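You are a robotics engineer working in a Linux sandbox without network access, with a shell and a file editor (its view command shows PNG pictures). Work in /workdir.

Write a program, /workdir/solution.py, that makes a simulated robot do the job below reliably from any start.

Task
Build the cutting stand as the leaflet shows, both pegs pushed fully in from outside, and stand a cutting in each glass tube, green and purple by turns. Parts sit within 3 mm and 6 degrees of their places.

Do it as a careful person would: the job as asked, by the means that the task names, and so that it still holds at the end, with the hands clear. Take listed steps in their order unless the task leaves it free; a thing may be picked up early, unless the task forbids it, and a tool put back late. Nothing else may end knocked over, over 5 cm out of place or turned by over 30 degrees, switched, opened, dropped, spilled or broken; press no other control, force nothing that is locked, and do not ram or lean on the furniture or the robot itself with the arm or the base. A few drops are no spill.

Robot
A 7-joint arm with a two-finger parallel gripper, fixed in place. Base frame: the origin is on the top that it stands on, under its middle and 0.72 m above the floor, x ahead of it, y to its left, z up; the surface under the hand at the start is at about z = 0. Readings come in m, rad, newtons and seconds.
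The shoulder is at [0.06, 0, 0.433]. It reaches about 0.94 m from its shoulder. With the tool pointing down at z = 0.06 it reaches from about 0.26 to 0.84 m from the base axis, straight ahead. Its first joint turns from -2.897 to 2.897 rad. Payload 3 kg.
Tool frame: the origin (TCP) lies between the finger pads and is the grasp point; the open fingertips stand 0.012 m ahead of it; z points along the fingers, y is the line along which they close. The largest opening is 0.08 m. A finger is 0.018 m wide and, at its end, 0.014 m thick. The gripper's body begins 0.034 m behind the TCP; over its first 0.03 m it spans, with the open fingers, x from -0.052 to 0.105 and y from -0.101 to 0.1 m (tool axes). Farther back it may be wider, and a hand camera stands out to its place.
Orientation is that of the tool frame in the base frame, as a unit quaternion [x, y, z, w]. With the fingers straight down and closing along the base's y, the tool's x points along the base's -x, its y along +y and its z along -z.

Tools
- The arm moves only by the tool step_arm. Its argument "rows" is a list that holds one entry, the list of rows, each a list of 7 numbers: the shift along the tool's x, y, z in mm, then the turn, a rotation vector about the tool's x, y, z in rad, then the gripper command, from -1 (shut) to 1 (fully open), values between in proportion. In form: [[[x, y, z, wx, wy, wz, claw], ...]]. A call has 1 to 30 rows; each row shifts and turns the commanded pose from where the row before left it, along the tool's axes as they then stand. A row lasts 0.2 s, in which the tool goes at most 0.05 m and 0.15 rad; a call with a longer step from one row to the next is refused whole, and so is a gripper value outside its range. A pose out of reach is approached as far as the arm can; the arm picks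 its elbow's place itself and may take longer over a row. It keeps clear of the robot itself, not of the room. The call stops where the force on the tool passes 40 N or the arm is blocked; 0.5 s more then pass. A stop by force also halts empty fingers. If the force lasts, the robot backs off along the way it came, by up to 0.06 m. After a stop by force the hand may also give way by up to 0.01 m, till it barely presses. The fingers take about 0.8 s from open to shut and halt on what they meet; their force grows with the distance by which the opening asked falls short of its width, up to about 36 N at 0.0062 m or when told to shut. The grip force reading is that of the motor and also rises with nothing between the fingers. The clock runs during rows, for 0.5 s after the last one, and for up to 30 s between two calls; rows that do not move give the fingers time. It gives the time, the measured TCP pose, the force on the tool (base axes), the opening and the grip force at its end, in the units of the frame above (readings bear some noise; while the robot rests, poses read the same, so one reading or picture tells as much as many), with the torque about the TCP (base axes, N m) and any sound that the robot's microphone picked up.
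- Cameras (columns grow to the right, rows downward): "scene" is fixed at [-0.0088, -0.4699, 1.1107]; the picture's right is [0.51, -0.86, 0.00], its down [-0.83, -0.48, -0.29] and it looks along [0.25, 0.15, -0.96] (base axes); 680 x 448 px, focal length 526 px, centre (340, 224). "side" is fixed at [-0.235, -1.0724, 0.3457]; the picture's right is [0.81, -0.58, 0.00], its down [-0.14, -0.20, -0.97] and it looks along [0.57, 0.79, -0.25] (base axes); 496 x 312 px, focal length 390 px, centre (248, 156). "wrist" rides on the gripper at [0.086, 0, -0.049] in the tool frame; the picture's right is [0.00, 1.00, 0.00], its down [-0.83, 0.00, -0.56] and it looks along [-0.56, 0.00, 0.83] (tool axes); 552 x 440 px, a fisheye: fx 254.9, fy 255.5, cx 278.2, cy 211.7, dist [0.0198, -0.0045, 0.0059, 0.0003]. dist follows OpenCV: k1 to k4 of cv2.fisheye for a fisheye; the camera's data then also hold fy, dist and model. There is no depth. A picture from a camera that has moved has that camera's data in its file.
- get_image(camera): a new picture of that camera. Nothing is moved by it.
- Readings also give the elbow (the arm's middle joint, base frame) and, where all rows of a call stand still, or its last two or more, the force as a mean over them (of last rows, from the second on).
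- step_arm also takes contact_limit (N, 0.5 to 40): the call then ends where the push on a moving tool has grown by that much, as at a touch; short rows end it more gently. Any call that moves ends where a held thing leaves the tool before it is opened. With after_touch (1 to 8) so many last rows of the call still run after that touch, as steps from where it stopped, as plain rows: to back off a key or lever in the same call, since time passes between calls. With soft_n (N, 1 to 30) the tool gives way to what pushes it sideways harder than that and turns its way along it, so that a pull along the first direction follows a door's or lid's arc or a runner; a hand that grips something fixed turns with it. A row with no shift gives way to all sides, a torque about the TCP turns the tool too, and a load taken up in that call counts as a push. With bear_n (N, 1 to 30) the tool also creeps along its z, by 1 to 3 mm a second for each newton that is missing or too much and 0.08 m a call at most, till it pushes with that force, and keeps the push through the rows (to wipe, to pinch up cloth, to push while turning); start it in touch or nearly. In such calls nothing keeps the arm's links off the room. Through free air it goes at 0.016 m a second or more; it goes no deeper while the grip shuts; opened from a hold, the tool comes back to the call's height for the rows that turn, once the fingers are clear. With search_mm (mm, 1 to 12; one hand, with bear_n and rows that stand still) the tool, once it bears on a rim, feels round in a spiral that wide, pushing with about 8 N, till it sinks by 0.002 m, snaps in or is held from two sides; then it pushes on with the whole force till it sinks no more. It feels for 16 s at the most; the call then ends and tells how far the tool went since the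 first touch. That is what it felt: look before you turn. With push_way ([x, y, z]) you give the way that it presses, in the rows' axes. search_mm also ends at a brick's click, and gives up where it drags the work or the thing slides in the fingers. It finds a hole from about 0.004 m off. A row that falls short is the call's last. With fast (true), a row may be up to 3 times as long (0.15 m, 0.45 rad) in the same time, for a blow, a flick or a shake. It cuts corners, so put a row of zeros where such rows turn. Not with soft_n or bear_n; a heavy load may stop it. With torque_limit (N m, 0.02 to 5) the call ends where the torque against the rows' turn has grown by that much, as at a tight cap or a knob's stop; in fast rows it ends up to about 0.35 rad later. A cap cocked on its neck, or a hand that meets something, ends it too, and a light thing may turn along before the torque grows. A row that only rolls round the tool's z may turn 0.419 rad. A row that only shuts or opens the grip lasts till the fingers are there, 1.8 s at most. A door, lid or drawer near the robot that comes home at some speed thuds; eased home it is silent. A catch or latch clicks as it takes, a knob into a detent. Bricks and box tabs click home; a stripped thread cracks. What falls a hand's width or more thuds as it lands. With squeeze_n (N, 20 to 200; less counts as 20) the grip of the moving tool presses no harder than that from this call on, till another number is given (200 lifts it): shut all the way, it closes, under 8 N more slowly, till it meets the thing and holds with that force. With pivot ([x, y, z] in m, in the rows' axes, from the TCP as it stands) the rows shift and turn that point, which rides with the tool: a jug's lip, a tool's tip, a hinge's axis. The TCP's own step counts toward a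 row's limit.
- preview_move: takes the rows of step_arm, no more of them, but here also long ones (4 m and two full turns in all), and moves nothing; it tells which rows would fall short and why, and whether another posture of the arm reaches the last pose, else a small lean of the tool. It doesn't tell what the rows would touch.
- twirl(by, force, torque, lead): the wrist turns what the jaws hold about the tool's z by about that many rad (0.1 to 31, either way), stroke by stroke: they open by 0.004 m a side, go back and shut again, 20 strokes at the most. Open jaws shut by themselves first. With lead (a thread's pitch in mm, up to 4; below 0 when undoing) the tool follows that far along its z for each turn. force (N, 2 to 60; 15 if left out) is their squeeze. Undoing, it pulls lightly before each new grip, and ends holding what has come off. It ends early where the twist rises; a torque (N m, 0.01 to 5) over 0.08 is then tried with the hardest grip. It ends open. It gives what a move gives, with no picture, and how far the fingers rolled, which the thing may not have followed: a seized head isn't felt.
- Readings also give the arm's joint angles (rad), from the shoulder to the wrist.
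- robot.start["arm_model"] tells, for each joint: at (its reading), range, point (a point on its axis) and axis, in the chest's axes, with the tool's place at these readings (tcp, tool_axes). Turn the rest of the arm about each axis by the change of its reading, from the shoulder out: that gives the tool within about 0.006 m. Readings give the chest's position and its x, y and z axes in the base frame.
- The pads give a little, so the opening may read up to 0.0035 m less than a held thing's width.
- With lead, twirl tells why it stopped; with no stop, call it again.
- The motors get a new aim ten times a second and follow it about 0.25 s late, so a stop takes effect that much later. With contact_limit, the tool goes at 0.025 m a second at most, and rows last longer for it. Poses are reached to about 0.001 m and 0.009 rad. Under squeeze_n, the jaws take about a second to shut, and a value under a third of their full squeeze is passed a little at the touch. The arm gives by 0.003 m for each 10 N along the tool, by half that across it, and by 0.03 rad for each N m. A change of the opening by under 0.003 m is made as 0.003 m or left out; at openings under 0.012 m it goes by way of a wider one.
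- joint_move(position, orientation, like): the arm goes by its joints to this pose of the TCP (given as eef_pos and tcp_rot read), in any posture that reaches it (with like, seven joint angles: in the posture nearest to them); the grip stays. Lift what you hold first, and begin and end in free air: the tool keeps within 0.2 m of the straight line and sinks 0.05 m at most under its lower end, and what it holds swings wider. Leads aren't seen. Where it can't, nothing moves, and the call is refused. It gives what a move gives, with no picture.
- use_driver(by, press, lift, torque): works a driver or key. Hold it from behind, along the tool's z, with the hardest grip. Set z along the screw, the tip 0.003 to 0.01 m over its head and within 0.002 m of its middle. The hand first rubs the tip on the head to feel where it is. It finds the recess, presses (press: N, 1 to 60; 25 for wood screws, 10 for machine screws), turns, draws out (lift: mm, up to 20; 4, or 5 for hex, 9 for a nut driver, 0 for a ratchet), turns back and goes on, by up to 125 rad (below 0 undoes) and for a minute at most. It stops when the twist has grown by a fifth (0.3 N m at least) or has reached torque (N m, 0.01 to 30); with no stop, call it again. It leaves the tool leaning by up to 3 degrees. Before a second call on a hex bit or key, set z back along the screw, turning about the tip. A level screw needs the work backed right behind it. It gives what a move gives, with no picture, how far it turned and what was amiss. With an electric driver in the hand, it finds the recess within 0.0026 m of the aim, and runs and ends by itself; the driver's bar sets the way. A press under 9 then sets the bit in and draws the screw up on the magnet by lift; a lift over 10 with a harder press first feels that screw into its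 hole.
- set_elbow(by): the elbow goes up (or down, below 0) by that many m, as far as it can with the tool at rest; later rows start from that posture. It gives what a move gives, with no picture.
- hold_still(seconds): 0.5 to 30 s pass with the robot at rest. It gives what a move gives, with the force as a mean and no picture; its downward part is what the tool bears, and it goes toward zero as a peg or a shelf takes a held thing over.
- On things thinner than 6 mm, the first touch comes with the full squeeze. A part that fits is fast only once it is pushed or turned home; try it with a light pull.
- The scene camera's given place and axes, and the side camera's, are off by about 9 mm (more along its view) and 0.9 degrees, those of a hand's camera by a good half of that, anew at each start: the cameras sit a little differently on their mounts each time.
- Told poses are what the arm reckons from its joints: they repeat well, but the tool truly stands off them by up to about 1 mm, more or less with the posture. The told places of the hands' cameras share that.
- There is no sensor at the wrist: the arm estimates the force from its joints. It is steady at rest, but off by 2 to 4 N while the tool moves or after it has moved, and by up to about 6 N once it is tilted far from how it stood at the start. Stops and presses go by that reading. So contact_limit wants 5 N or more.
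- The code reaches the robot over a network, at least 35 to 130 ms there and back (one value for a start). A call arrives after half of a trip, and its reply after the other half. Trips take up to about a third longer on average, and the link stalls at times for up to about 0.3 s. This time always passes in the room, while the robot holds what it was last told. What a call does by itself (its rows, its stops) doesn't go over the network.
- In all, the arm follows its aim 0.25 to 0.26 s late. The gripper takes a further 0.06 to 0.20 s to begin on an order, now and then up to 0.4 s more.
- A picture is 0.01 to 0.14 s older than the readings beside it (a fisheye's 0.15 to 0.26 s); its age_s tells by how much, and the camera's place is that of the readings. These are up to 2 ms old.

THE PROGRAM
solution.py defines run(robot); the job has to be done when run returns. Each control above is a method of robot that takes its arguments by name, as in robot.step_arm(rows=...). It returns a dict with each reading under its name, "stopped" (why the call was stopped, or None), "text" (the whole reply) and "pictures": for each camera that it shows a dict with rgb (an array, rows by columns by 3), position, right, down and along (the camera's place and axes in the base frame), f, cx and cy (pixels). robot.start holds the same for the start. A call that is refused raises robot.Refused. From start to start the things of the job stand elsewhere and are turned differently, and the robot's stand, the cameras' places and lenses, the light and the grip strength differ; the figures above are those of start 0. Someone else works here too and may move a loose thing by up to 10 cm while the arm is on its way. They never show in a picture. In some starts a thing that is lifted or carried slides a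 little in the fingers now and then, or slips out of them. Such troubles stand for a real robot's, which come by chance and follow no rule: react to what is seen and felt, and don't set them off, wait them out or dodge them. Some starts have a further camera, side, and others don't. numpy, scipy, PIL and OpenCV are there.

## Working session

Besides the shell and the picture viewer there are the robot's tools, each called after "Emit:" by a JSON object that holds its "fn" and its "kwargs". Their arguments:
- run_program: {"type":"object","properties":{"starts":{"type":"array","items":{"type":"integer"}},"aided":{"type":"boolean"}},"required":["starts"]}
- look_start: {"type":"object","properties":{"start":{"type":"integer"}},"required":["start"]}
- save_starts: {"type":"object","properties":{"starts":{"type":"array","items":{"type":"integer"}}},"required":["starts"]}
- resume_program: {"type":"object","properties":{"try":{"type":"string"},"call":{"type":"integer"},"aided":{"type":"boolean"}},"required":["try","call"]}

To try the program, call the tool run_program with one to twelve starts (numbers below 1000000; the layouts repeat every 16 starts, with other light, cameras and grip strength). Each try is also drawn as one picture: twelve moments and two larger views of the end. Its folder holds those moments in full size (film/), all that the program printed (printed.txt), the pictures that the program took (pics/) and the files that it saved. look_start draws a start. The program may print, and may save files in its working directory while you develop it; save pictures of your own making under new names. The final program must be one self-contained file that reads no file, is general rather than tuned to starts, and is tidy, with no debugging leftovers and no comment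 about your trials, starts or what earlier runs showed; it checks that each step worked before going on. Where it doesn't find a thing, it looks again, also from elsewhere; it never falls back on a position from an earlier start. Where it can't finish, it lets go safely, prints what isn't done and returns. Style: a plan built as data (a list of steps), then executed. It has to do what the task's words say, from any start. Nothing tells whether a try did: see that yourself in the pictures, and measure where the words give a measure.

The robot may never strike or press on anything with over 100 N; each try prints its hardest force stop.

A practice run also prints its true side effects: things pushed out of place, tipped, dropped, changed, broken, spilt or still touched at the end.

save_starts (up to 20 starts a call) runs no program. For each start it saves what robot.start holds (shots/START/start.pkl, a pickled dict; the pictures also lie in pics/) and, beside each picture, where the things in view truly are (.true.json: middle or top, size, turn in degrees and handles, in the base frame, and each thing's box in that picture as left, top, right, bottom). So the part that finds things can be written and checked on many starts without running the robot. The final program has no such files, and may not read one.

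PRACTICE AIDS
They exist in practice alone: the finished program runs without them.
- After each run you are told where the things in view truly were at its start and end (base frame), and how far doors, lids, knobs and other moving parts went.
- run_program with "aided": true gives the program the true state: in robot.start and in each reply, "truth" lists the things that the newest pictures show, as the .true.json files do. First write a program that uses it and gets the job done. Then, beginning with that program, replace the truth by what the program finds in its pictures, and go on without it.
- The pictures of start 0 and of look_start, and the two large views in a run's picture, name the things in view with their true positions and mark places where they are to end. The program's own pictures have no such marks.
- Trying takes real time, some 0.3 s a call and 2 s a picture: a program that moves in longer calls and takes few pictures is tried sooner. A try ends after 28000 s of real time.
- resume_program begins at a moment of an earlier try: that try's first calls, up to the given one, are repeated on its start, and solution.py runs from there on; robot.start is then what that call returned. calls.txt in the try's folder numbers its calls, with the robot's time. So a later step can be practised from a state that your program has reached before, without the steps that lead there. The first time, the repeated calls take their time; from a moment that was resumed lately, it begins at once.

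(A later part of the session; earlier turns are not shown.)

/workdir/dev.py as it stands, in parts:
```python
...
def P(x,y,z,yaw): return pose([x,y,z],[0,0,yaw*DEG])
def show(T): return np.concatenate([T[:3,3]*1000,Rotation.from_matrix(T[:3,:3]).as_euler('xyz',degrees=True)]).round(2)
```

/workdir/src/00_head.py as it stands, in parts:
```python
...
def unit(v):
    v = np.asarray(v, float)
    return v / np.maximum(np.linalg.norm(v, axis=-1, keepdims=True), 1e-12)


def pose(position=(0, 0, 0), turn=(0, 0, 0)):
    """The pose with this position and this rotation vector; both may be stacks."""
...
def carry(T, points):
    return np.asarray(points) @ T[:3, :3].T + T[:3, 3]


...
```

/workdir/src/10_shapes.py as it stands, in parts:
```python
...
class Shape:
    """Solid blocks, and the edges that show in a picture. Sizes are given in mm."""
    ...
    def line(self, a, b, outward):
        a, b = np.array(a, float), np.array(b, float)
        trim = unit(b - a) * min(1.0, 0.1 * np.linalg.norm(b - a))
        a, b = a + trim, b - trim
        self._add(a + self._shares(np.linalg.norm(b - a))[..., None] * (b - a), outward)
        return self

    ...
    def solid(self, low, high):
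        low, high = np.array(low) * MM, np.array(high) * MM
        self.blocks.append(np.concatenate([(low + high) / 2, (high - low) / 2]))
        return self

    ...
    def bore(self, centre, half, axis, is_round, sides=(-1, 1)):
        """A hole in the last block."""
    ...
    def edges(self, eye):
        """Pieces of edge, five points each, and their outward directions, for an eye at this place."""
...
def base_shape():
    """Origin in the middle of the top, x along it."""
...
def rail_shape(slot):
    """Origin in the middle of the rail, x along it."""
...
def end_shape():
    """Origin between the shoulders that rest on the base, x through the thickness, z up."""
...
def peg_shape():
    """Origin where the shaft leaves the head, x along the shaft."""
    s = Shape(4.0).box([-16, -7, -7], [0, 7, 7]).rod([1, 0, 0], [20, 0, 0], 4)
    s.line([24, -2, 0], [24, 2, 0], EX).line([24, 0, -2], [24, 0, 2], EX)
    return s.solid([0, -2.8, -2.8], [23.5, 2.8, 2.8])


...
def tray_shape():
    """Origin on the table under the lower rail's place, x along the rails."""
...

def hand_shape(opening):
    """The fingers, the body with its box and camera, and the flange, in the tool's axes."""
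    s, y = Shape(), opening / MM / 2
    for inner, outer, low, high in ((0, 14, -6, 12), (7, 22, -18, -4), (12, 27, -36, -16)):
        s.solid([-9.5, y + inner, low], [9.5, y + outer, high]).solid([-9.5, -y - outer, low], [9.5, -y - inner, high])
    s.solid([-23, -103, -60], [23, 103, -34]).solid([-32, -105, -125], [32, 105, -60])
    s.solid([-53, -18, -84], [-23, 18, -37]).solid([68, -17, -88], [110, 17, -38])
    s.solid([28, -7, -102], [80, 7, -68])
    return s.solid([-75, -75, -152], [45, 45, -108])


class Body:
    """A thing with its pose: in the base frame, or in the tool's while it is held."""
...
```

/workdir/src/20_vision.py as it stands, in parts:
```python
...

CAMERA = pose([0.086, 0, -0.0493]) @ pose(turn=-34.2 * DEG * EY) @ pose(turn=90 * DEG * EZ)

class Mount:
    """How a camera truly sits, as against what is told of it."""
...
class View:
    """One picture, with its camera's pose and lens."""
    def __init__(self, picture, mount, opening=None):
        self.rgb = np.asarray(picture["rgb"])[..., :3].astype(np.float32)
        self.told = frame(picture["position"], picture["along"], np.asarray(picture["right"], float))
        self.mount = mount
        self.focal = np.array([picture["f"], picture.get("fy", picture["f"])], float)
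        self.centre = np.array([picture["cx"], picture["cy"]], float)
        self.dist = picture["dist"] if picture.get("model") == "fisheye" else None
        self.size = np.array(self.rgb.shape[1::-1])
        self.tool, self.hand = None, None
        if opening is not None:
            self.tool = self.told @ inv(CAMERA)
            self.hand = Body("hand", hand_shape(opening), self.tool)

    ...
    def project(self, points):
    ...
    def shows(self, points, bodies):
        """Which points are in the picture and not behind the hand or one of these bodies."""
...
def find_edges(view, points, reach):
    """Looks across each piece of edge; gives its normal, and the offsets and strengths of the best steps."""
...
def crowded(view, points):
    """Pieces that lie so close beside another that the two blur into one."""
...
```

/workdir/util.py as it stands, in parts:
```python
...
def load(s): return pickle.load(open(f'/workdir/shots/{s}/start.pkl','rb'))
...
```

```bash
cd /workdir && cat dev.py t1.py kin.py lib0.py util.py sheet.py solution.py | head -700
```

```text
import glob,pickle,sys,json,time
_src=''.join(open(f).read() for f in sorted(glob.glob('/workdir/src/*.py')))
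exec(compile(_src,'solution_dev','exec'))
from sheet import sheet
from PIL import Image
np.set_printoptions(precision=3,suppress=True,linewidth=170)
def draw(view,bodies,others=(),zoom=2,gain=1.0,flip=True,crop=None):
    im=cv2.resize(np.clip(view.rgb*gain,0,255).astype(np.uint8),None,fx=zoom,fy=zoom,interpolation=cv2.INTER_CUBIC)
    for b in bodies:
        P=view.edges(b,list(bodies)+list(others))
        if not len(P): continue
        uv=(view.project(carry(b.at(view.tool),P))+.5)*zoom-.5
        for u in uv[:,2]: cv2.circle(im,tuple(int(x*16) for x in u),12 if zoom>1 else 6,(0,255,0) if not b.held else (255,0,0),-1,cv2.LINE_AA,4)
    if crop is not None: im=im[crop[1]*zoom:crop[3]*zoom,crop[0]*zoom:crop[2]*zoom]
    return im[::-1,::-1] if flip and view.dist is not None else im
def P(x,y,z,yaw): return pose([x,y,z],[0,0,yaw*DEG])
def show(T): return np.concatenate([T[:3,3]*1000,Rotation.from_matrix(T[:3,:3]).as_euler('xyz',degrees=True)]).round(2)
from dev import *
L=pickle.load(open('runs/003_start7/log.pkl','rb'))
m=Mount(); x=np.load('cal7.npy'); m.T=pose(x[:3],x[3:])
V=[View(l['pic'],m,l['obs']['width']) for l in L[3:22]]
B=[Body('base',base_shape(),P(0.346,0.054,0.022,-139)),Body('low',rail_shape(41),P(0.621,0.264,0.02,-47)),Body('top',rail_shape(28),P(0.685,0.323,0.02,-47)),
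 Body('end',end_shape(),P(0.613,0.14,0.026,-137)),Body('end',end_shape(),P(0.559,0.199,0.026,-137)),
 Body('peg',peg_shape(),P(0.48-.003,0.286-.003,0.015,43)),Body('peg',peg_shape(),P(0.511-.003,0.253-.003,0.015,43)),Body('tray',tray_shape(),P(0.621,0.264,0,-47))]
t=time.time()
f=fit(V,[(b,b.T,spread([5,5,2],[.5,.5,3])) for b in B],mount=(m,np.eye(4),spread(10,1)),reach=(6,4,3,2,2))
print(time.time()-t,twist(m.T)*1000)
for b in B: print(b.name,show(b.T),f[b])
pickle.dump((m.T,[b.T for b in B]),open('fit7.pkl','wb'))
sheet([draw(V[i],B,zoom=2,crop=(70,0,490,330)) for i in (0,6,10,13)],'v/a.png',2)
for i,v in enumerate(V):
    mm=Mount(); mm.T=m.T.copy(); v.mount=mm
    keep=[b.T.copy() for b in B]
    f=fit([v],[(b,b.T,spread(.01,.001)) for b in B],mount=(mm,m.T,spread(3,1)),reach=(3,2,2))
    print(i,twist(inv(m.T)@mm.T)*1000,[round(f[b][0],2) for b in B])
import numpy as np
from scipy.spatial.transform import Rotation as Rot
SHOULDER=np.array([0.06,0.0,0.433])
UPPER,FORE,ELBOW_OFF,WRIST_OFF,HAND=0.316,0.384,0.0825,0.088,0.207
Q_LO=np.array([-2.862,-1.727,-2.862,0.105,-2.862,-0.575,-3.647])
Q_HI=np.array([2.862,1.727,2.862,3.036,2.862,3.124,2.076])
def _rot(axis,a):
    c,s=np.cos(a),np.sin(a); R=np.zeros(a.shape+(3,3)); i,j=(axis+1)%3,(axis+2)%3
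    R[...,axis,axis]=1; R[...,i,i]=R[...,j,j]=c; R[...,j,i]=s; R[...,i,j]=-s
    return R
def fk(q):
    """frames of the links"""
    q=np.asarray(q,float)
    R1=_rot(2,q[...,0]); R2=R1@_rot(1,q[...,1]); R3=R2@_rot(2,q[...,2])
    R4=R3@_rot(1,q[...,3]); R5=R4@_rot(2,q[...,4]); R6=R5@_rot(1,q[...,5]); R7=R6@_rot(2,q[...,6])
    s=np.broadcast_to(SHOULDER,q.shape[:-1]+(3,))
    e=s+R3@np.array([ELBOW_OFF,0,UPPER]); w=e+R4@np.array([-ELBOW_OFF,0,FORE])
    f=w+R6@np.array([-WRIST_OFF,0,0]); t=f+R7[...,2]*HAND
    return np.stack([R1,R2,R3,R4,R5,R6,R7],-3),np.stack([s,s,e,e,w,w,t],-2)
def ik(p,R,q7):
    """All postures for a tool pose at the given last joint angles."""
    R6=R@_rot(2,-q7); w=p-HAND*R[:,2]+WRIST_OFF*R6[...,0]
    d=w-SHOULDER; L2=(d*d).sum(-1)
    a,b=np.hypot(UPPER,ELBOW_OFF),np.hypot(FORE,ELBOW_OFF)
    with np.errstate(invalid='ignore'):
        q4=np.arccos((L2-a*a-b*b)/(2*a*b))+np.arctan2(ELBOW_OFF,UPPER)+np.arctan2(ELBOW_OFF,FORE)
        u=np.einsum('nji,j->ni',_rot(1,q4),np.array([ELBOW_OFF,0,UPPER]))+np.array([-ELBOW_OFF,0,FORE])
        d6=np.einsum('nji,nj->ni',R6,d)
        r=np.hypot(d6[:,0],d6[:,2]); ph=np.arctan2(-d6[:,0],d6[:,2]); ac=np.arccos(u[:,2]/r)
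    out=[]
    for sg in (1,-1):
        q6=(ph+sg*ac-1.27+np.pi)%(2*np.pi)-np.pi+1.27
        d5=np.einsum('nij,nj->ni',_rot(1,q6),d6)
        q5=(np.arctan2(u[:,1],u[:,0])-np.arctan2(d5[:,1],d5[:,0])+np.pi)%(2*np.pi)-np.pi
        R3=R6@_rot(1,-q6)@_rot(2,-q5)@_rot(1,-q4)
        for s2 in (1,-1):
            q2=s2*np.arccos(np.clip(R3[:,2,2],-1,1))
            q1=np.arctan2(s2*R3[:,1,2],s2*R3[:,0,2]); q3=np.arctan2(s2*R3[:,2,1],-s2*R3[:,2,0])
            out.append(np.stack([q1,q2,q3,q4,q5,q6,q7],-1))
    q=np.concatenate(out)
    return q[((q>Q_LO)&(q<Q_HI)).all(-1)]
import numpy as np, pickle
from scipy.spatial.transform import Rotation as Rot
np.set_printoptions(precision=4,suppress=True,linewidth=160)
def unit(v):
    v=np.asarray(v,float); return v/np.linalg.norm(v)
def frame(z,x):
    z=unit(z); x=unit(np.asarray(x,float)-z*np.dot(x,z)); return np.column_stack([x,np.cross(z,x),z])
def down(yaw):
    return frame([0,0,-1],[np.cos(yaw),np.sin(yaw),0])
CAM_P=np.array([0.086,0,-0.049]); CAM_R=np.array([[0,1,0],[-.827,0,-.562],[-.562,0,.827]])
def cam_pose(C,T,xhint):
    a=unit(np.asarray(T,float)-C); d=unit(-np.asarray(xhint,float)+a*np.dot(xhint,a)); r=np.cross(d,a)
    R=np.array([r,d,a]).T@CAM_R
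    R=Rot.from_matrix(R).as_matrix()
    return np.asarray(C)-R@CAM_P,R
class Arm:
    def __init__(s,robot):
        s.r=robot; s.take(robot.start); s.g=s.last['width']/0.04-1; s.g=min(1,s.g); s.n=0
    def take(s,o):
        s.last=o; s.p=np.array(o['eef_pos']); s.R=Rot.from_quat(o['tcp_rot']).as_matrix(); return o
    def rows(s,p0,R0,p,R,g,v=0.04,w=0.12):
        rv=Rot.from_matrix(R0.T@R).as_rotvec(); n=int(max(1,np.ceil(np.linalg.norm(p-p0)/v),np.ceil(np.linalg.norm(rv)/w)))
        out=[];Rk=R0
        for k in range(n):
            out.append([*(Rk.T@(p-p0)/n*1000),*(rv/n),g]); Rk=Rk@Rot.from_rotvec(rv/n).as_matrix()
        return [[float(x) for x in r] for r in out]
    def go(s,p,R=None,g=None,v=0.04,w=0.12,still=0,**kw):
        if R is None:R=s.R
        if g is not None:s.g=g
        rows=s.rows(s.p,s.R,np.asarray(p,float),R,s.g,v,w)+[[0,0,0,0,0,0,float(s.g)]]*still
        for i in range(0,len(rows),30):
            o=s.take(s.r.step_arm(rows=[rows[i:i+30]],**kw))
            if o['stopped']: print('stopped',o['stopped']); break
        print('go',np.asarray(p),'err mm',(s.p-p)*1000,'deg',np.degrees(Rot.from_matrix(s.R@R.T).as_rotvec()),'F',o['force'],'w',o['width'],'q',o['joint angles'],'t',o['time_s'])
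        return o
    def grip(s,g,n=5,**kw):
        s.g=g; o=s.take(s.r.step_arm(rows=[[[0,0,0,0,0,0,float(g)]]*n],**kw)); print('grip',g,o['width'],o['grasp_force'],o['force'],o['stopped']); return o
    def pic(s,name,cam='wrist'):
        o=s.r.get_image(camera=cam); p=o['pictures'][cam]
        pickle.dump(dict(pic=p,obs={k:v for k,v in o.items() if k!='pictures'}),open(f'{name}.pkl','wb')); return p
LOG=[]
def best_q(p,R,qc):
    q=ik(np.asarray(p,float),R,np.linspace(-3.6,2.05,120))
    if not len(q): return None
    m=np.minimum(q-Q_LO,Q_HI-q)
    Rs,P=fk(q)
    c=np.abs(q-qc).sum(1)*0.1+(np.maximum(0.4-m,0)**2).sum(1)*10-P[:,3,2]*3
    return q[c.argmin()]
def jm(a,p,R,q=None):
    if q is None: q=best_q(p,R,np.array(a.last['joint angles']))
    if q is None: print('no ik',p); return False
    try:
        o=a.take(a.r.joint_move(position=[float(x) for x in p],orientation=[float(x) for x in Rot.from_matrix(R).as_quat()],like=[float(x) for x in q]))
    except a.r.Refused as e:
        print('refused',p,e); return False
    print('jm',np.asarray(p),'err mm',(a.p-p)*1000,'deg',np.degrees(Rot.from_matrix(a.R@R.T).as_rotvec()),'F',o['force'],'dq',np.array(o['joint angles'])-q,'t',o['time_s'],o['stopped'])
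    return True
def snap(a,name,cam='wrist'):
    o=a.take(a.r.hold_still(seconds=0.5))
    p=a.r.get_image(camera=cam)['pictures'][cam]
    LOG.append(dict(name=name,pic=p,obs={k:v for k,v in o.items() if k!='pictures'}))
    pickle.dump(LOG,open('log.pkl','wb'))
import numpy as np, pickle, json, cv2
from PIL import Image
def load(s): return pickle.load(open(f'/workdir/shots/{s}/start.pkl','rb'))
def truth(s):
    seen={}
    for c in ['scene','side','wrist']:
        try: t=json.load(open(f'/workdir/shots/{s}/pics/000_{c}.true.json'))
        except Exception: continue
        for th in t['things']: seen[(th['name'],tuple(th['centre']))]=th
    return [seen[k] for k in sorted(seen)]
def Rc(p): return np.array([p['right'],p['down'],p['along']],float)
def ray(p,uv):
    uv=np.asarray(uv,float)
    x=(uv[...,0]-p['cx'])/p['f']; y=(uv[...,1]-p['cy'])/p.get('fy',p['f'])
    if p.get('model')=='fisheye':
        td=np.hypot(x,y); k=p['dist']; t=td.copy()
        for _ in range(10): t=td/(1+k[0]*t**2+k[1]*t**4+k[2]*t**6+k[3]*t**8)
        s=np.sin(t)/np.maximum(td,1e-9); d=np.stack([x*s,y*s,np.cos(t)],-1)
    else:
        d=np.stack([x,y,np.ones_like(x)],-1); d/=np.linalg.norm(d,axis=-1,keepdims=True)
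    return d@Rc(p)
def proj(p,P):
    c=(np.asarray(P,float)-p['position'])@Rc(p).T
    if p.get('model')=='fisheye':
        r=np.hypot(c[...,0],c[...,1]); t=np.arctan2(r,c[...,2]); k=p['dist']
        s=t*(1+k[0]*t**2+k[1]*t**4+k[2]*t**6+k[3]*t**8)/np.maximum(r,1e-9)
    else: s=1/c[...,2]
    return np.stack([p['cx']+p['f']*c[...,0]*s,p['cy']+p.get('fy',p['f'])*c[...,1]*s],-1)
def onz(p,uv,z):
    d=ray(p,uv); o=np.asarray(p['position']); return o+d*((z-o[2])/d[...,2])[...,None]
def tri(obs):
    A=np.zeros((3,3));b=np.zeros(3)
    for p,uv in obs:
        d=ray(p,uv);M=np.eye(3)-np.outer(d,d);A+=M;b+=M@np.asarray(p['position'])
    return np.linalg.solve(A,b)
from scipy.spatial.transform import Rotation as Rot
from PIL import ImageDraw
def ortho(p,O,ex,ey,xr,yr,res,grid=None,gain=1.0):
    """image with columns along ex and rows along ey; ranges in mm"""
    xs=np.arange(xr[0],xr[1],res);ys=np.arange(yr[0],yr[1],res)
    X,Y=np.meshgrid(xs,ys)
    P=np.asarray(O)+(X[...,None]*np.asarray(ex)+Y[...,None]*np.asarray(ey))/1000
    uv=proj(p,P).astype(np.float32)
    im=cv2.remap(p['rgb'],uv[...,0],uv[...,1],cv2.INTER_CUBIC)
    im=np.clip(im.astype(float)*gain,0,255).astype(np.uint8)
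    if grid:
        I=Image.fromarray(im);D=ImageDraw.Draw(I,'RGBA')
        for x in np.arange(np.ceil(xr[0]/grid)*grid,xr[1],grid):
            c=(x-xr[0])/res; D.line([(c,0),(c,len(ys))],fill=(0,255,255,50)); D.text((c+1,0),f'{x:.0f}',fill=(255,255,0))
        for y in np.arange(np.ceil(yr[0]/grid)*grid,yr[1],grid):
            c=(y-yr[0])/res; D.line([(0,c),(len(xs),c)],fill=(0,255,255,50)); D.text((0,c),f'{y:.0f}',fill=(255,255,0))
        im=np.array(I)
    return im
def tool(o): return np.array(o['eef_pos']),Rot.from_quat(o['tcp_rot']).as_matrix()
import pickle,sys,numpy as np
from PIL import Image,ImageDraw
def sheet(ims,out,cols=3,names=None):
    w=max(i.shape[1] for i in ims);h=max(i.shape[0] for i in ims)
    W=Image.new('RGB',(w*min(cols,len(ims)),h*((len(ims)+cols-1)//cols)))
    for i,im in enumerate(ims):
        W.paste(Image.fromarray(np.ascontiguousarray(im)),((i%cols)*w,(i//cols)*h))
        if names: ImageDraw.Draw(W).text(((i%cols)*w+3,(i//cols)*h+3),str(names[i]),fill=(255,255,0))
    W.save(out)
import numpy as np
from scipy.spatial.transform import Rotation as Rot
SHOULDER=np.array([0.06,0.0,0.433])
UPPER,FORE,ELBOW_OFF,WRIST_OFF,HAND=0.316,0.384,0.0825,0.088,0.207
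Q_LO=np.array([-2.862,-1.727,-2.862,0.105,-2.862,-0.575,-3.647])
Q_HI=np.array([2.862,1.727,2.862,3.036,2.862,3.124,2.076])
def _rot(axis,a):
    c,s=np.cos(a),np.sin(a); R=np.zeros(a.shape+(3,3)); i,j=(axis+1)%3,(axis+2)%3
    R[...,axis,axis]=1; R[...,i,i]=R[...,j,j]=c; R[...,j,i]=s; R[...,i,j]=-s
    return R
def fk(q):
    """frames of the links"""
    q=np.asarray(q,float)
    R1=_rot(2,q[...,0]); R2=R1@_rot(1,q[...,1]); R3=R2@_rot(2,q[...,2])
    R4=R3@_rot(1,q[...,3]); R5=R4@_rot(2,q[...,4]); R6=R5@_rot(1,q[...,5]); R7=R6@_rot(2,q[...,6])
    s=np.broadcast_to(SHOULDER,q.shape[:-1]+(3,))
    e=s+R3@np.array([ELBOW_OFF,0,UPPER]); w=e+R4@np.array([-ELBOW_OFF,0,FORE])
    f=w+R6@np.array([-WRIST_OFF,0,0]); t=f+R7[...,2]*HAND
    return np.stack([R1,R2,R3,R4,R5,R6,R7],-3),np.stack([s,s,e,e,w,w,t],-2)
def ik(p,R,q7):
    """All postures for a tool pose at the given last joint angles."""
    R6=R@_rot(2,-q7); w=p-HAND*R[:,2]+WRIST_OFF*R6[...,0]
    d=w-SHOULDER; L2=(d*d).sum(-1)
    a,b=np.hypot(UPPER,ELBOW_OFF),np.hypot(FORE,ELBOW_OFF)
    with np.errstate(invalid='ignore'):
        q4=np.arccos((L2-a*a-b*b)/(2*a*b))+np.arctan2(ELBOW_OFF,UPPER)+np.arctan2(ELBOW_OFF,FORE)
        u=np.einsum('nji,j->ni',_rot(1,q4),np.array([ELBOW_OFF,0,UPPER]))+np.array([-ELBOW_OFF,0,FORE])
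        d6=np.einsum('nji,nj->ni',R6,d)
        r=np.hypot(d6[:,0],d6[:,2]); ph=np.arctan2(-d6[:,0],d6[:,2]); ac=np.arccos(u[:,2]/r)
    out=[]
    for sg in (1,-1):
        q6=(ph+sg*ac-1.27+np.pi)%(2*np.pi)-np.pi+1.27
        d5=np.einsum('nij,nj->ni',_rot(1,q6),d6)
        q5=(np.arctan2(u[:,1],u[:,0])-np.arctan2(d5[:,1],d5[:,0])+np.pi)%(2*np.pi)-np.pi
        R3=R6@_rot(1,-q6)@_rot(2,-q5)@_rot(1,-q4)
        for s2 in (1,-1):
            q2=s2*np.arccos(np.clip(R3[:,2,2],-1,1))
            q1=np.arctan2(s2*R3[:,1,2],s2*R3[:,0,2]); q3=np.arctan2(s2*R3[:,2,1],-s2*R3[:,2,0])
            out.append(np.stack([q1,q2,q3,q4,q5,q6,q7],-1))
    q=np.concatenate(out)
    return q[((q>Q_LO)&(q<Q_HI)).all(-1)]
import numpy as np, pickle
from scipy.spatial.transform import Rotation as Rot
np.set_printoptions(precision=4,suppress=True,linewidth=160)
def unit(v):
    v=np.asarray(v,float); return v/np.linalg.norm(v)
def frame(z,x):
    z=unit(z); x=unit(np.asarray(x,float)-z*np.dot(x,z)); return np.column_stack([x,np.cross(z,x),z])
def down(yaw):
    return frame([0,0,-1],[np.cos(yaw),np.sin(yaw),0])
CAM_P=np.array([0.086,0,-0.049]); CAM_R=np.array([[0,1,0],[-.827,0,-.562],[-.562,0,.827]])
def cam_pose(C,T,xhint):
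    a=unit(np.asarray(T,float)-C); d=unit(-np.asarray(xhint,float)+a*np.dot(xhint,a)); r=np.cross(d,a)
    R=np.array([r,d,a]).T@CAM_R
    R=Rot.from_matrix(R).as_matrix()
    return np.asarray(C)-R@CAM_P,R
class Arm:
    def __init__(s,robot):
        s.r=robot; s.take(robot.start); s.g=s.last['width']/0.04-1; s.g=min(1,s.g); s.n=0
    def take(s,o):
        s.last=o; s.p=np.array(o['eef_pos']); s.R=Rot.from_quat(o['tcp_rot']).as_matrix(); return o
    def rows(s,p0,R0,p,R,g,v=0.04,w=0.12):
        rv=Rot.from_matrix(R0.T@R).as_rotvec(); n=int(max(1,np.ceil(np.linalg.norm(p-p0)/v),np.ceil(np.linalg.norm(rv)/w)))
        out=[];Rk=R0
        for k in range(n):
            out.append([*(Rk.T@(p-p0)/n*1000),*(rv/n),g]); Rk=Rk@Rot.from_rotvec(rv/n).as_matrix()
        return [[float(x) for x in r] for r in out]
    def go(s,p,R=None,g=None,v=0.04,w=0.12,still=0,**kw):
        if R is None:R=s.R
        if g is not None:s.g=g
        rows=s.rows(s.p,s.R,np.asarray(p,float),R,s.g,v,w)+[[0,0,0,0,0,0,float(s.g)]]*still
        for i in range(0,len(rows),30):
            o=s.take(s.r.step_arm(rows=[rows[i:i+30]],**kw))
            if o['stopped']: print('stopped',o['stopped']); break
        print('go',np.asarray(p),'err mm',(s.p-p)*1000,'deg',np.degrees(Rot.from_matrix(s.R@R.T).as_rotvec()),'F',o['force'],'w',o['width'],'q',o['joint angles'],'t',o['time_s'])
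        return o
    def grip(s,g,n=5,**kw):
        s.g=g; o=s.take(s.r.step_arm(rows=[[[0,0,0,0,0,0,float(g)]]*n],**kw)); print('grip',g,o['width'],o['grasp_force'],o['force'],o['stopped']); return o
    def pic(s,name,cam='wrist'):
        o=s.r.get_image(camera=cam); p=o['pictures'][cam]
        pickle.dump(dict(pic=p,obs={k:v for k,v in o.items() if k!='pictures'}),open(f'{name}.pkl','wb')); return p
LOG=[]
def best_q(p,R,qc):
    q=ik(np.asarray(p,float),R,np.linspace(-3.6,2.05,120))
    if not len(q): return None
    m=np.minimum(q-Q_LO,Q_HI-q)
    Rs,P=fk(q)
    c=np.abs(q-qc).sum(1)*0.1+(np.maximum(0.4-m,0)**2).sum(1)*10-P[:,3,2]*3
    return q[c.argmin()]
def jm(a,p,R,q=None):
    if q is None: q=best_q(p,R,np.array(a.last['joint angles']))
    if q is None: print('no ik',p); return False
    try:
        o=a.take(a.r.joint_move(position=[float(x) for x in p],orientation=[float(x) for x in Rot.from_matrix(R).as_quat()],like=[float(x) for x in q]))
    except a.r.Refused as e:
        print('refused',p,e); return False
    print('jm',np.asarray(p),'err mm',(a.p-p)*1000,'deg',np.degrees(Rot.from_matrix(a.R@R.T).as_rotvec()),'F',o['force'],'dq',np.array(o['joint angles'])-q,'t',o['time_s'],o['stopped'])
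    return True
def snap(a,name,cam='wrist'):
    o=a.take(a.r.hold_still(seconds=0.5))
    p=a.r.get_image(camera=cam)['pictures'][cam]
    LOG.append(dict(name=name,pic=p,obs={k:v for k,v in o.items() if k!='pictures'}))
    pickle.dump(LOG,open('log.pkl','wb'))
def ring(a,name,T,dist,views,zsafe=0.3):
    T=np.array(T,float)
    for az,el in views:
        az,el=np.radians([az,el]); h=np.array([np.cos(az),np.sin(az),0])
        C=T+dist*(h*np.cos(el)+np.array([0,0,np.sin(el)]))
        p,R=cam_pose(C,T,h+np.array([0,0,-1e-3]) if el>1.2 else h*np.sin(el)-np.array([0,0,np.cos(el)]))
        q=best_q(p,R,np.array(a.last['joint angles']))
        if q is None: print('no ik',name,az,el); continue
        up=np.array([p[0],p[1],max(zsafe,p[2])]); qu=ik(up,R,np.linspace(-3.6,2.05,200))
        if not len(qu): continue
        qu=qu[np.abs(qu-q).sum(1).argmin()]
        if not jm(a,up,R,qu): continue
        a.go(p+[0,0,0.04],R); a.go(p,R,v=0.008); snap(a,f'{name}_{np.degrees(az):.0f}_{np.degrees(el):.0f}'); a.go(up,R)
def run(robot):
    a=Arm(robot)
    a.go([0.33,-0.2,0.33])
    p=np.array([0.3,-0.3,0.25]);R=down(np.pi)
    jm(a,p,R)
    def step(rows,tag):
        nonlocal p,R
        o=robot.step_arm(rows=[[[float(x) for x in r]+[1.0] for r in rows]])
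        for r in rows:
            p=p+R@np.array(r[:3])/1000; R=R@Rot.from_rotvec(r[3:6]).as_matrix()
        a.take(o); print(tag,'err',(a.p-p)*1000,Rot.from_matrix(a.R@R.T).as_rotvec()*1000,o['force'],o['joint angles'],o['time_s'],o['stopped'])
    Z=[0]*6
    step([Z],'still');step([Z]*5,'still5')
    for k in range(6): step([[0.2,0,0,0,0,0]],'x+.2')
    for k in range(6): step([[-0.2,0,0,0,0,0]],'x-.2')
    for k in range(4): step([[0,0.3,0,0,0,0]],'y+.3')
    for k in range(4): step([[0,0,0,0,0,0.002]],'rz+2')
    for k in range(4): step([[0,0,0,0,0.002,0]],'ry+2')
    step([[0,0,30,0,0,0]]*3,'down90');step([Z],'still');step([Z]*5,'still5');step([Z]*5,'still5')
    for k in range(4): step([[0,0,2,0,0,0]]*3,'down6')
    step([[0,0,-30,0,0,0]]*3,'up90');step([Z],'still');step([Z]*5,'still5')
    step([[0,30,0,0,0,0]]*3,'y90');step([Z],'still');step([Z]*5,'still5')
    o=robot.hold_still(seconds=3); print(o['text'])
    print(robot.preview_move(rows=[[[300,0,0,0,0,0,1]]])['text'])
    print(robot.preview_move(rows=[[[30,0,0,0,0,0,1]]]))
    ring(a,'stand',[0.332,-0.44,0.14],0.15,[(90,25),(135,40),(90,80)])
    ring(a,'stand2',[0.332,-0.54,0.14],0.15,[(180,30),(270,25),(180,80)])
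    ring(a,'lie',[0.25,-0.7,0.01],0.17,[(270,60),(180,70),(225,50)])
    ring(a,'tubes',[0.215,-0.54,0.09],0.18,[(180,40),(180,85),(90,50)])
    for g in (1,0,-0.7):
        a.grip(g,2); snap(a,f'fing{g}')
```

```bash
cd /workdir && python - <<'E'
import re
s=open('src/10_shapes.py').read()
s=s.replace('''def hand_shape(opening):
    """The fingers, the body with its box and camera, and the flange, in the tool's axes."""''','''def hand_shape(opening, camera=True):
    """The fingers, the body with its box, the flange and the camera, in the tool's axes."""''')
s=s.replace('''    s.solid([-53, -18, -84], [-23, 18, -37]).solid([68, -17, -88], [110, 17, -38])
    s.solid([28, -7, -102], [80, 7, -68])
    return s.solid([-75, -75, -152], [45, 45, -108])''','''    s.solid([-53, -18, -84], [-23, 18, -37]).solid([-75, -75, -152], [45, 45, -108])
    return s.solid([68, -17, -88], [110, 17, -38]).solid([28, -7, -102], [80, 7, -68]) if camera else s''')
open('src/10_shapes.py','w').write(s)
s=open('src/20_vision.py').read()
s=s.replace('hand_shape(opening), self.tool','hand_shape(opening, camera=False), self.tool')
s=s.replace('pose([0.086, 0, -0.0493]) @ pose(turn=-34.2 * DEG * EY)','pose([0.086, 0, -0.0489]) @ pose(turn=-34.22 * DEG * EY)')
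open('src/20_vision.py','w').write(s)
E
python t1.py
```

```text
2.2768638134002686 [  1.579   4.208 -11.759  -5.923  -9.422  -5.763]
base [ 345.32   53.16   22.01   -0.49   -0.11 -139.33] (0.8411950287303336, 1540)
low [620.28 263.59  20.46   0.36  -0.02 -47.26] (0.9000959430602306, 2727)
top [684.42 322.67  20.37   0.25   0.03 -47.23] (0.940672577198807, 2289)
end [ 612.31  139.73   26.52    0.39    0.05 -136.45] (0.8071272951507132, 602)
end [ 558.34  198.94   26.86    0.15    0.14 -136.25] (0.7247655870821298, 862)
peg [476.43 282.8   14.89   0.26  -0.43  43.56] (0.7431638889824268, 488)
peg [506.88 249.79  14.86   0.24  -0.62  43.18] (0.7458577928506304, 537)
tray [622.86 262.32  -2.75  -0.35  -0.74 -47.64] (0.2531423998194492, 966)
0 [-0.211  0.054  0.088  0.21   1.075  0.01 ] [0.0, 0.89, 0.97, 0.79, 0.59, 0.81, 0.7, 0.26]
1 [ 0.176  0.422 -0.021  2.461 -0.656 -0.822] [0.9, 0.89, 0.97, 0.83, 0.79, 0.88, 0.75, 0.62]
2 [ 0.061  0.05   0.078  0.22  -0.248 -0.121] [0.89, 0.87, 0.97, 0.87, 0.7, 0.7, 0.71, 0.49]
3 [-0.07  -0.408  0.371 -2.225  0.21   0.626] [0.0, 0.85, 0.98, 0.85, 0.66, 0.7, 0.79, 0.57]
4 [-0.111  0.429  0.233  2.942  0.116 -0.26 ] [0.92, 0.95, 0.0, 0.0, 0.93, 0.95, 0.78, 0.15]
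5 [-0.206 -0.313  0.533 -2.098 -1.061 -0.191] [0.0, 0.92, 0.9, 0.95, 0.81, 0.73, 0.64, 0.18]
6 [ 0.08   0.088  0.238 -0.436  0.705 -0.992] [0.85, 0.9, 0.8, 0.0, 0.84, 0.6, 0.75, 0.19]
7 [ 0.048  0.139  0.019  0.718 -0.01   0.373] [0.93, 0.94, 0.96, 0.0, 0.64, 0.92, 0.79, 0.11]
8 [ 0.346 -0.123  0.126 -0.218 -1.388 -0.364] [0.92, 0.89, 0.93, 0.0, 0.85, 0.44, 0.56, 0.12]
9 [ 0.08   0.016 -0.236  0.059 -1.343 -0.36 ] [0.81, 0.87, 0.94, 0.0, 0.56, 0.76, 0.68, 0.18]
10 [ 0.288  0.246 -0.553  0.745 -1.678 -0.676] [0.75, 0.95, 0.96, 0.71, 0.82, 0.71, 0.7, 0.22]
11 [ 0.118 -0.421 -0.251 -2.48  -0.602 -0.224] [0.93, 0.92, 0.91, 0.88, 0.71, 0.0, 0.99, 0.16]
12 [ 0.117 -0.031 -0.021 -0.216  0.11   0.104] [0.85, 0.92, 0.95, 0.77, 0.79, 0.72, 0.75, 0.22]
13 [-0.032 -0.051 -0.005 -0.975 -0.192 -0.821] [0.93, 0.93, 0.92, 0.87, 0.78, 0.73, 0.83, 0.19]
14 [-0.025 -0.123 -0.193 -0.185 -0.202  0.807] [0.91, 0.92, 0.96, 0.75, 0.53, 0.87, 0.92, 0.16]
15 [-0.417 -0.359  0.204 -1.664  1.252  0.397] [0.85, 0.0, 0.0, 0.82, 0.99, 0.85, 0.69, 0.28]
16 [ 0.467 -0.463 -0.096 -1.781 -2.539 -2.027] [0.88, 0.77, 0.99, 0.71, 0.75, 0.49, 0.73, 0.43]
17 [ 1.097  0.139 -0.87   2.777 -1.451  0.352] [0.86, 0.0, 0.0, 0.0, 0.0, 0.0, 0.0, 0.0]
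18 [-0.506  0.26  -0.007  0.029  1.879  1.236] [0.89, 0.0, 0.0, 0.0, 0.0, 0.0, 0.0, 0.0]
```

View /workdir/v/a.png

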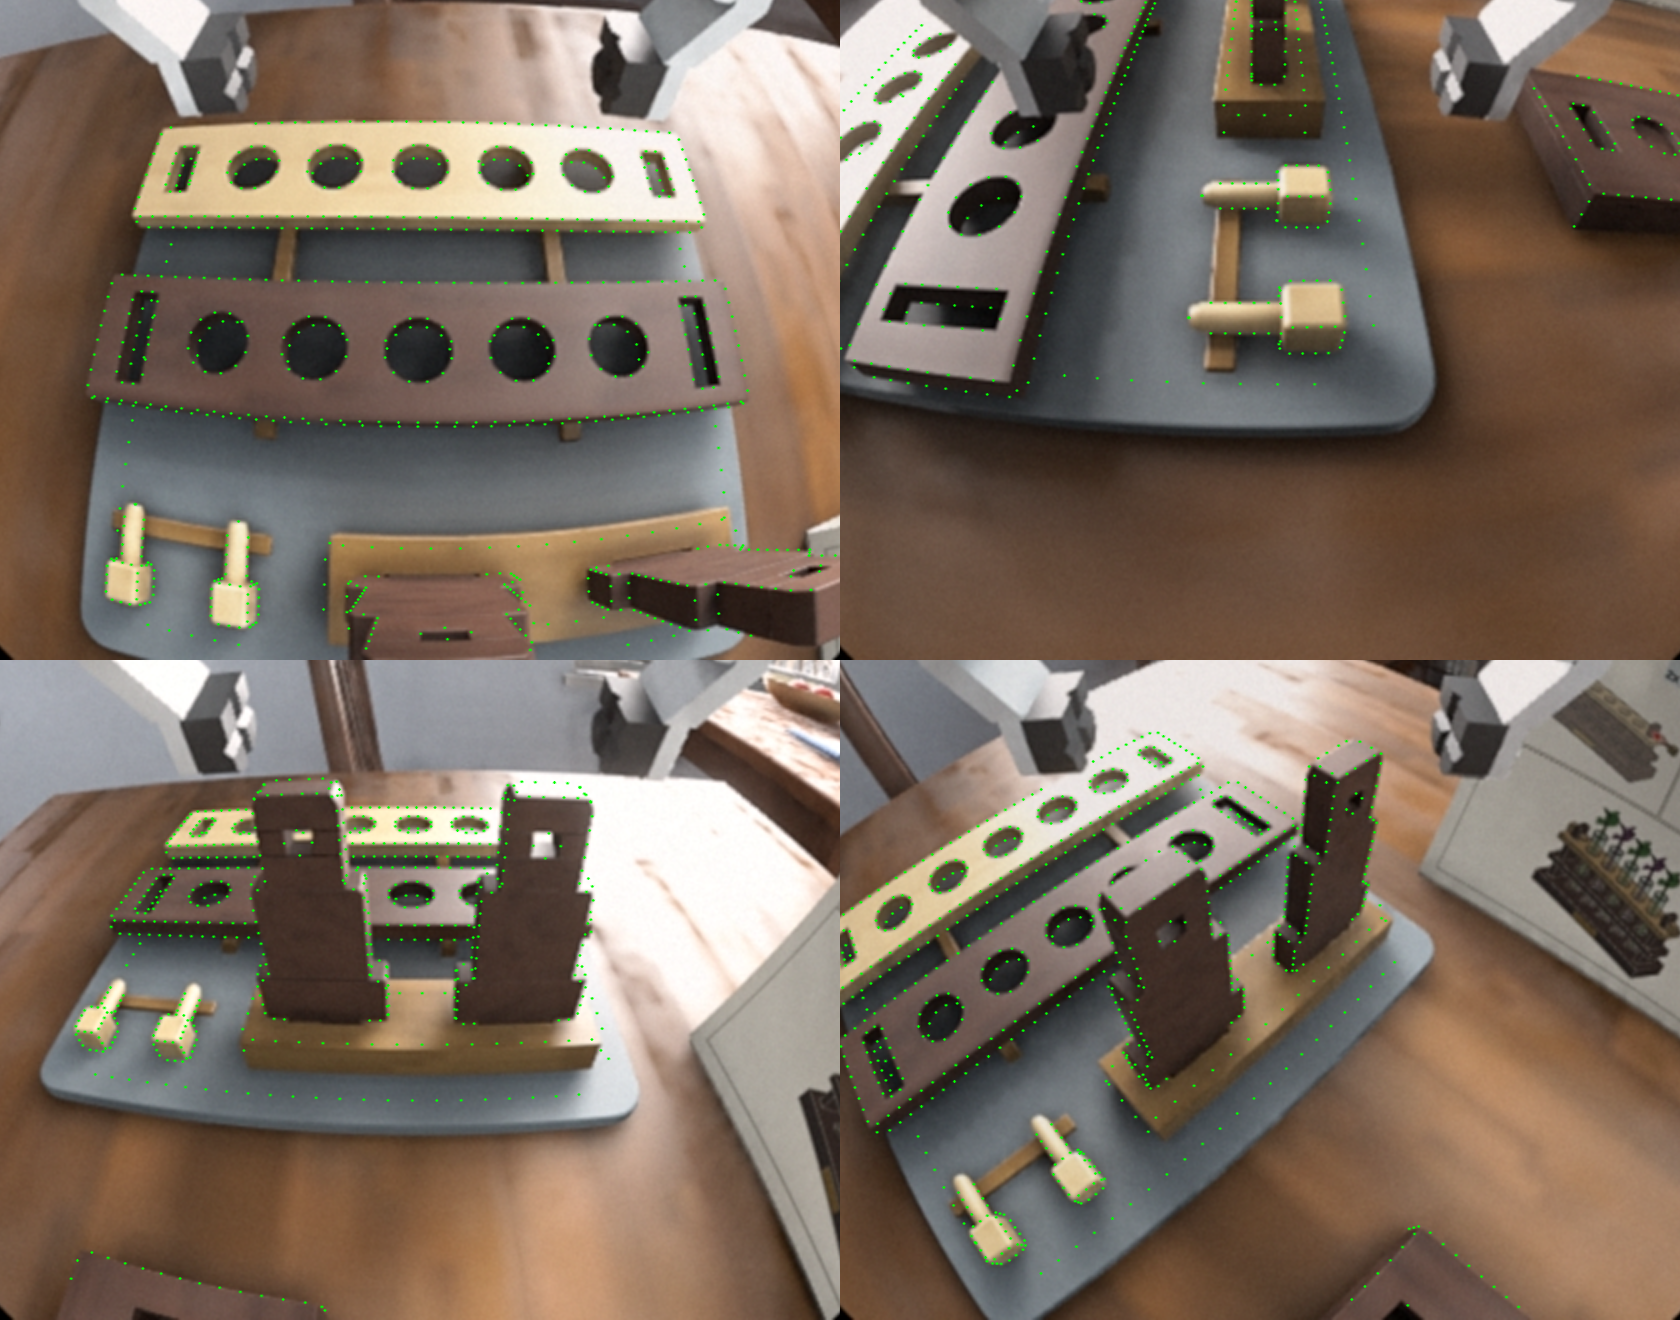

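View /workdir/start0/pics/000_scene.png

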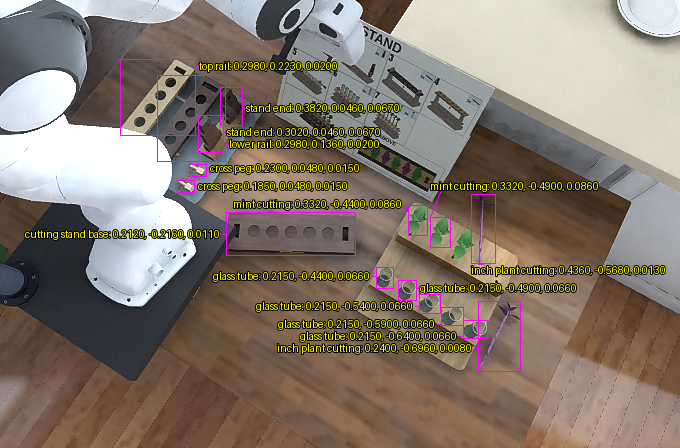

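```bash
cd /workdir && cat > dims.py <<'E'
from dev import *
def rail(p):
    L,W,H,ex,sx,sy,pitch,r=p
    s=Shape().box([-L,-W,-H],[L,W,H])
    for x in (-ex,ex): s.bore([x,0,0],[sx,sy,H],2,False)
    for x in np.arange(-2,3)*pitch: s.bore([x,0,0],[r,r,H],2,True)
    return s
def base(p):
    L,W,H,ex,sx,sy,pitch,r,d=p
    s=Shape().box([-L,-W,-H],[L,W,0],foot=True)
    for x in (-ex,ex): s.bore([x,0,-10],[sx,sy,10],2,False,sides=(1,))
    for x in np.arange(-2,3)*pitch: s.bore([x,0,-d/2],[r,r,d/2],2,True,sides=(1,))
    return s
def end(p):
    t,w0,w1,w2,w3,h1,h2,h3,ph,hy,hz=p
    s=Shape(5.0)
    profile=[(0,-18),(15,-18),(15,0),(w0,0),(w0,h1),(w1,h1),(w1,h2),(w2,h2),(w2,h3-2.5),(w3,h3),(0,h3)]
    for side in (-1,1):
        corners=np.array([(0,side*y,z) for y,z in profile]); normals=side*np.cross(unit(np.diff(corners,axis=0)),EX)
        for a,b,normal in zip(corners,corners[1:],normals):
            for face in (-1,1): s.line(a+t*face*EX,b+t*face*EX,normal+face*EX)
        for corner,before,after in zip(corners[1:],normals,normals[1:]): s.line(corner-t*EX,corner+t*EX,before+after)
    for width,low,high in ((15,-18,0),(w0,0,h1),(w1,h1,h2),(w3,h3-2.5,h3),(w2,h2,h3-2.5)): s.solid([-t,-width,low],[t,width,high])
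    return s.bore([0,0,ph],[t,hy,hz],0,False)
def peg(p):
    hl,hy,hz,r,l=p
    s=Shape(4.0).box([-hl,-hy,-hz],[0,hy,hz]).rod([1,0,0],[20,0,0],r)
    s.line([l,-2,0],[l,2,0],EX).line([l,0,-2],[l,0,2],EX)
    return s.solid([0,-2.8,-2.8],[l-.5,2.8,2.8])
def dimfit(fn,p,bodies,V,others,n=4):
    p=np.array(p,float)
    for it in range(n):
        sh=fn(p); alt=[fn(p+1e-3*e) for e in np.eye(len(p))]
        Js=[];R=[];W=[]
        for b in bodies: b.shape=sh
        for v in V:
            for bi,b in enumerate(bodies):
                eye=carry(inv(b.T),v.T[:3,3]); pts,out=sh.edges(eye)
                seen=v.shows(carry(b.T,pts[:,::2]+.4*MM*out[:,None]).reshape(-1,3),others).reshape(-1,3).all(1)
                px=v.project(carry(b.T,pts[:,[0,-1]])); seen&=np.linalg.norm(px[:,1]-px[:,0],axis=-1)>1.2
                if not seen.any(): continue
                Pw=carry(b.T,pts[seen]); nrm,wh,st=find_edges(v,Pw,3)
                mid=Pw[:,2]; pull=((v.project(mid[:,None]+1e-5*np.eye(3))-v.project(mid)[:,None])*nrm[:,None]).sum(-1)/1e-5@b.T[:3,:3]
                J=np.zeros((len(mid),len(p)+6*len(bodies)))
                for k,a in enumerate(alt):
                    ap=a.edges(eye)[0]
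                    if len(ap)==len(pts): J[:,k]=((ap-pts)[seen,2]*pull).sum(1)/1e-3
                J[:,len(p)+6*bi:len(p)+6*bi+6]=np.hstack([pull,np.cross(pts[seen,2],pull)])*1e-3
                pick=(st/(1+(wh/1.0)**2)).argmax(1); i=np.arange(len(mid))
                Js.append(J);R.append(wh[i,pick]);W.append(st[i,pick]*np.where(crowded(v,Pw),.1,1))
        J,R,W=map(np.concatenate,(Js,R,W)); x=np.zeros(J.shape[1])
        for _ in range(5):
            w=W/(1+((R-J@x)/.7)**2)**2; H=(J.T*w)@J+np.eye(len(x))*1; x=np.linalg.solve(H,J.T@(w*R))
        p+=x[:len(p)]
        for bi,b in enumerate(bodies): b.T=b.T@pose(*(x[len(p)+6*bi:len(p)+6*bi+6]*1e-3).reshape(2,3))
    print(fn.__name__,p.round(2),'\n  sd',np.sqrt(np.diag(np.linalg.inv(H)))[:len(p)].round(2)*.5,[show(b.T) for b in bodies])
    return p
if __name__=='__main__':
    L=pickle.load(open('runs/003_start7/log.pkl','rb'))
    m=Mount(); m.T,Ts=pickle.load(open('fit7.pkl','rb'))
    V=[View(l['pic'],m,l['obs']['width']) for l in L[3:]]
    print([l['name'] for l in L])
    B=[Body('base',base_shape()),Body('low',rail_shape(41)),Body('top',rail_shape(28)),Body('end',end_shape()),Body('end',end_shape()),Body('peg',peg_shape()),Body('peg',peg_shape()),Body('tray',tray_shape())]
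    for b,T in zip(B,Ts): b.T=T
    B[-1].T=P(0.6203,0.2636,0,-47.26)
    dimfit(base,[138,42,22,118,6.5,15.5,40,13.3,3],B[:1],V,B)
    dimfit(rail,[138,28,5,118,6.5,20.5,40,13],B[1:2],V,B)
    dimfit(rail,[138,28,5,118,6.5,14,40,13],B[2:3],V,B)
    dimfit(end,[6,26,20,13.5,11,23,66,101,84,4.6,4.6],B[3:5],V,B)
    dimfit(peg,[16,7,7,4,24],B[5:7],V,B)
E
python dims.py
```

```text
['hand_side', 'hand_front', 'hand_back', 'rails_223_60', 'rails_133_60', 'rails_133_89', 'rails_43_75', 'peg_223_89', 'peg_223_55', 'peg_133_50', 'peg_133_89', 'peg_178_60', 'peg_88_65', 'ends_223_35', 'ends_133_45', 'ends_223_70', 'ends_178_50', 'ends_133_85', 'base_133_89', 'base_133_60', 'base_43_70', 'base_223_89', 'fing1', 'fing0.5', 'fing0', 'fing-0.4', 'fing-0.7', 'fing-1']
base [137.93  41.89  19.15 117.93   5.98  15.32  40.    13.44   3.  ] 
  sd [0.045 0.025 0.11  0.055 0.05  0.085 0.025 0.025 0.5  ] [array([ 345.32,   53.  ,   21.95,   -0.41,   -0.11, -139.3 ])]
rail [138.25  28.13   4.84 118.12   6.14  20.11  40.05  12.85] 
  sd [0.045 0.02  0.025 0.04  0.035 0.075 0.02  0.02 ] [array([620.36, 263.53,  20.51,   0.32,   0.  , -47.25])]
rail [138.22  28.08   4.78 118.16   6.24  14.21  40.06  12.95] 
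  sd [0.05  0.025 0.025 0.05  0.05  0.105 0.025 0.025] [array([684.49, 322.64,  20.44,   0.22,   0.06, -47.21])]
end [  5.74  25.82  19.82  13.84  11.72  23.83  66.4  100.69  84.     4.44   4.18] 
  sd [0.015 0.045 0.035 0.035 0.065 0.12  0.125 0.105 0.145 0.095 0.115] [array([ 612.27,  139.65,   26.22,    0.27,    0.03, -136.54]), array([ 558.36,  198.89,   26.74,    0.13,    0.09, -136.33])]
peg [15.53  6.58  6.34  3.99 24.35] 
  sd [0.065 0.035 0.07  0.03  0.1  ] [array([476.07, 282.54,  15.25,   0.28,  -0.41,  43.54]), array([506.63, 249.45,  15.36,   0.25,  -0.61,  43.18])]
```

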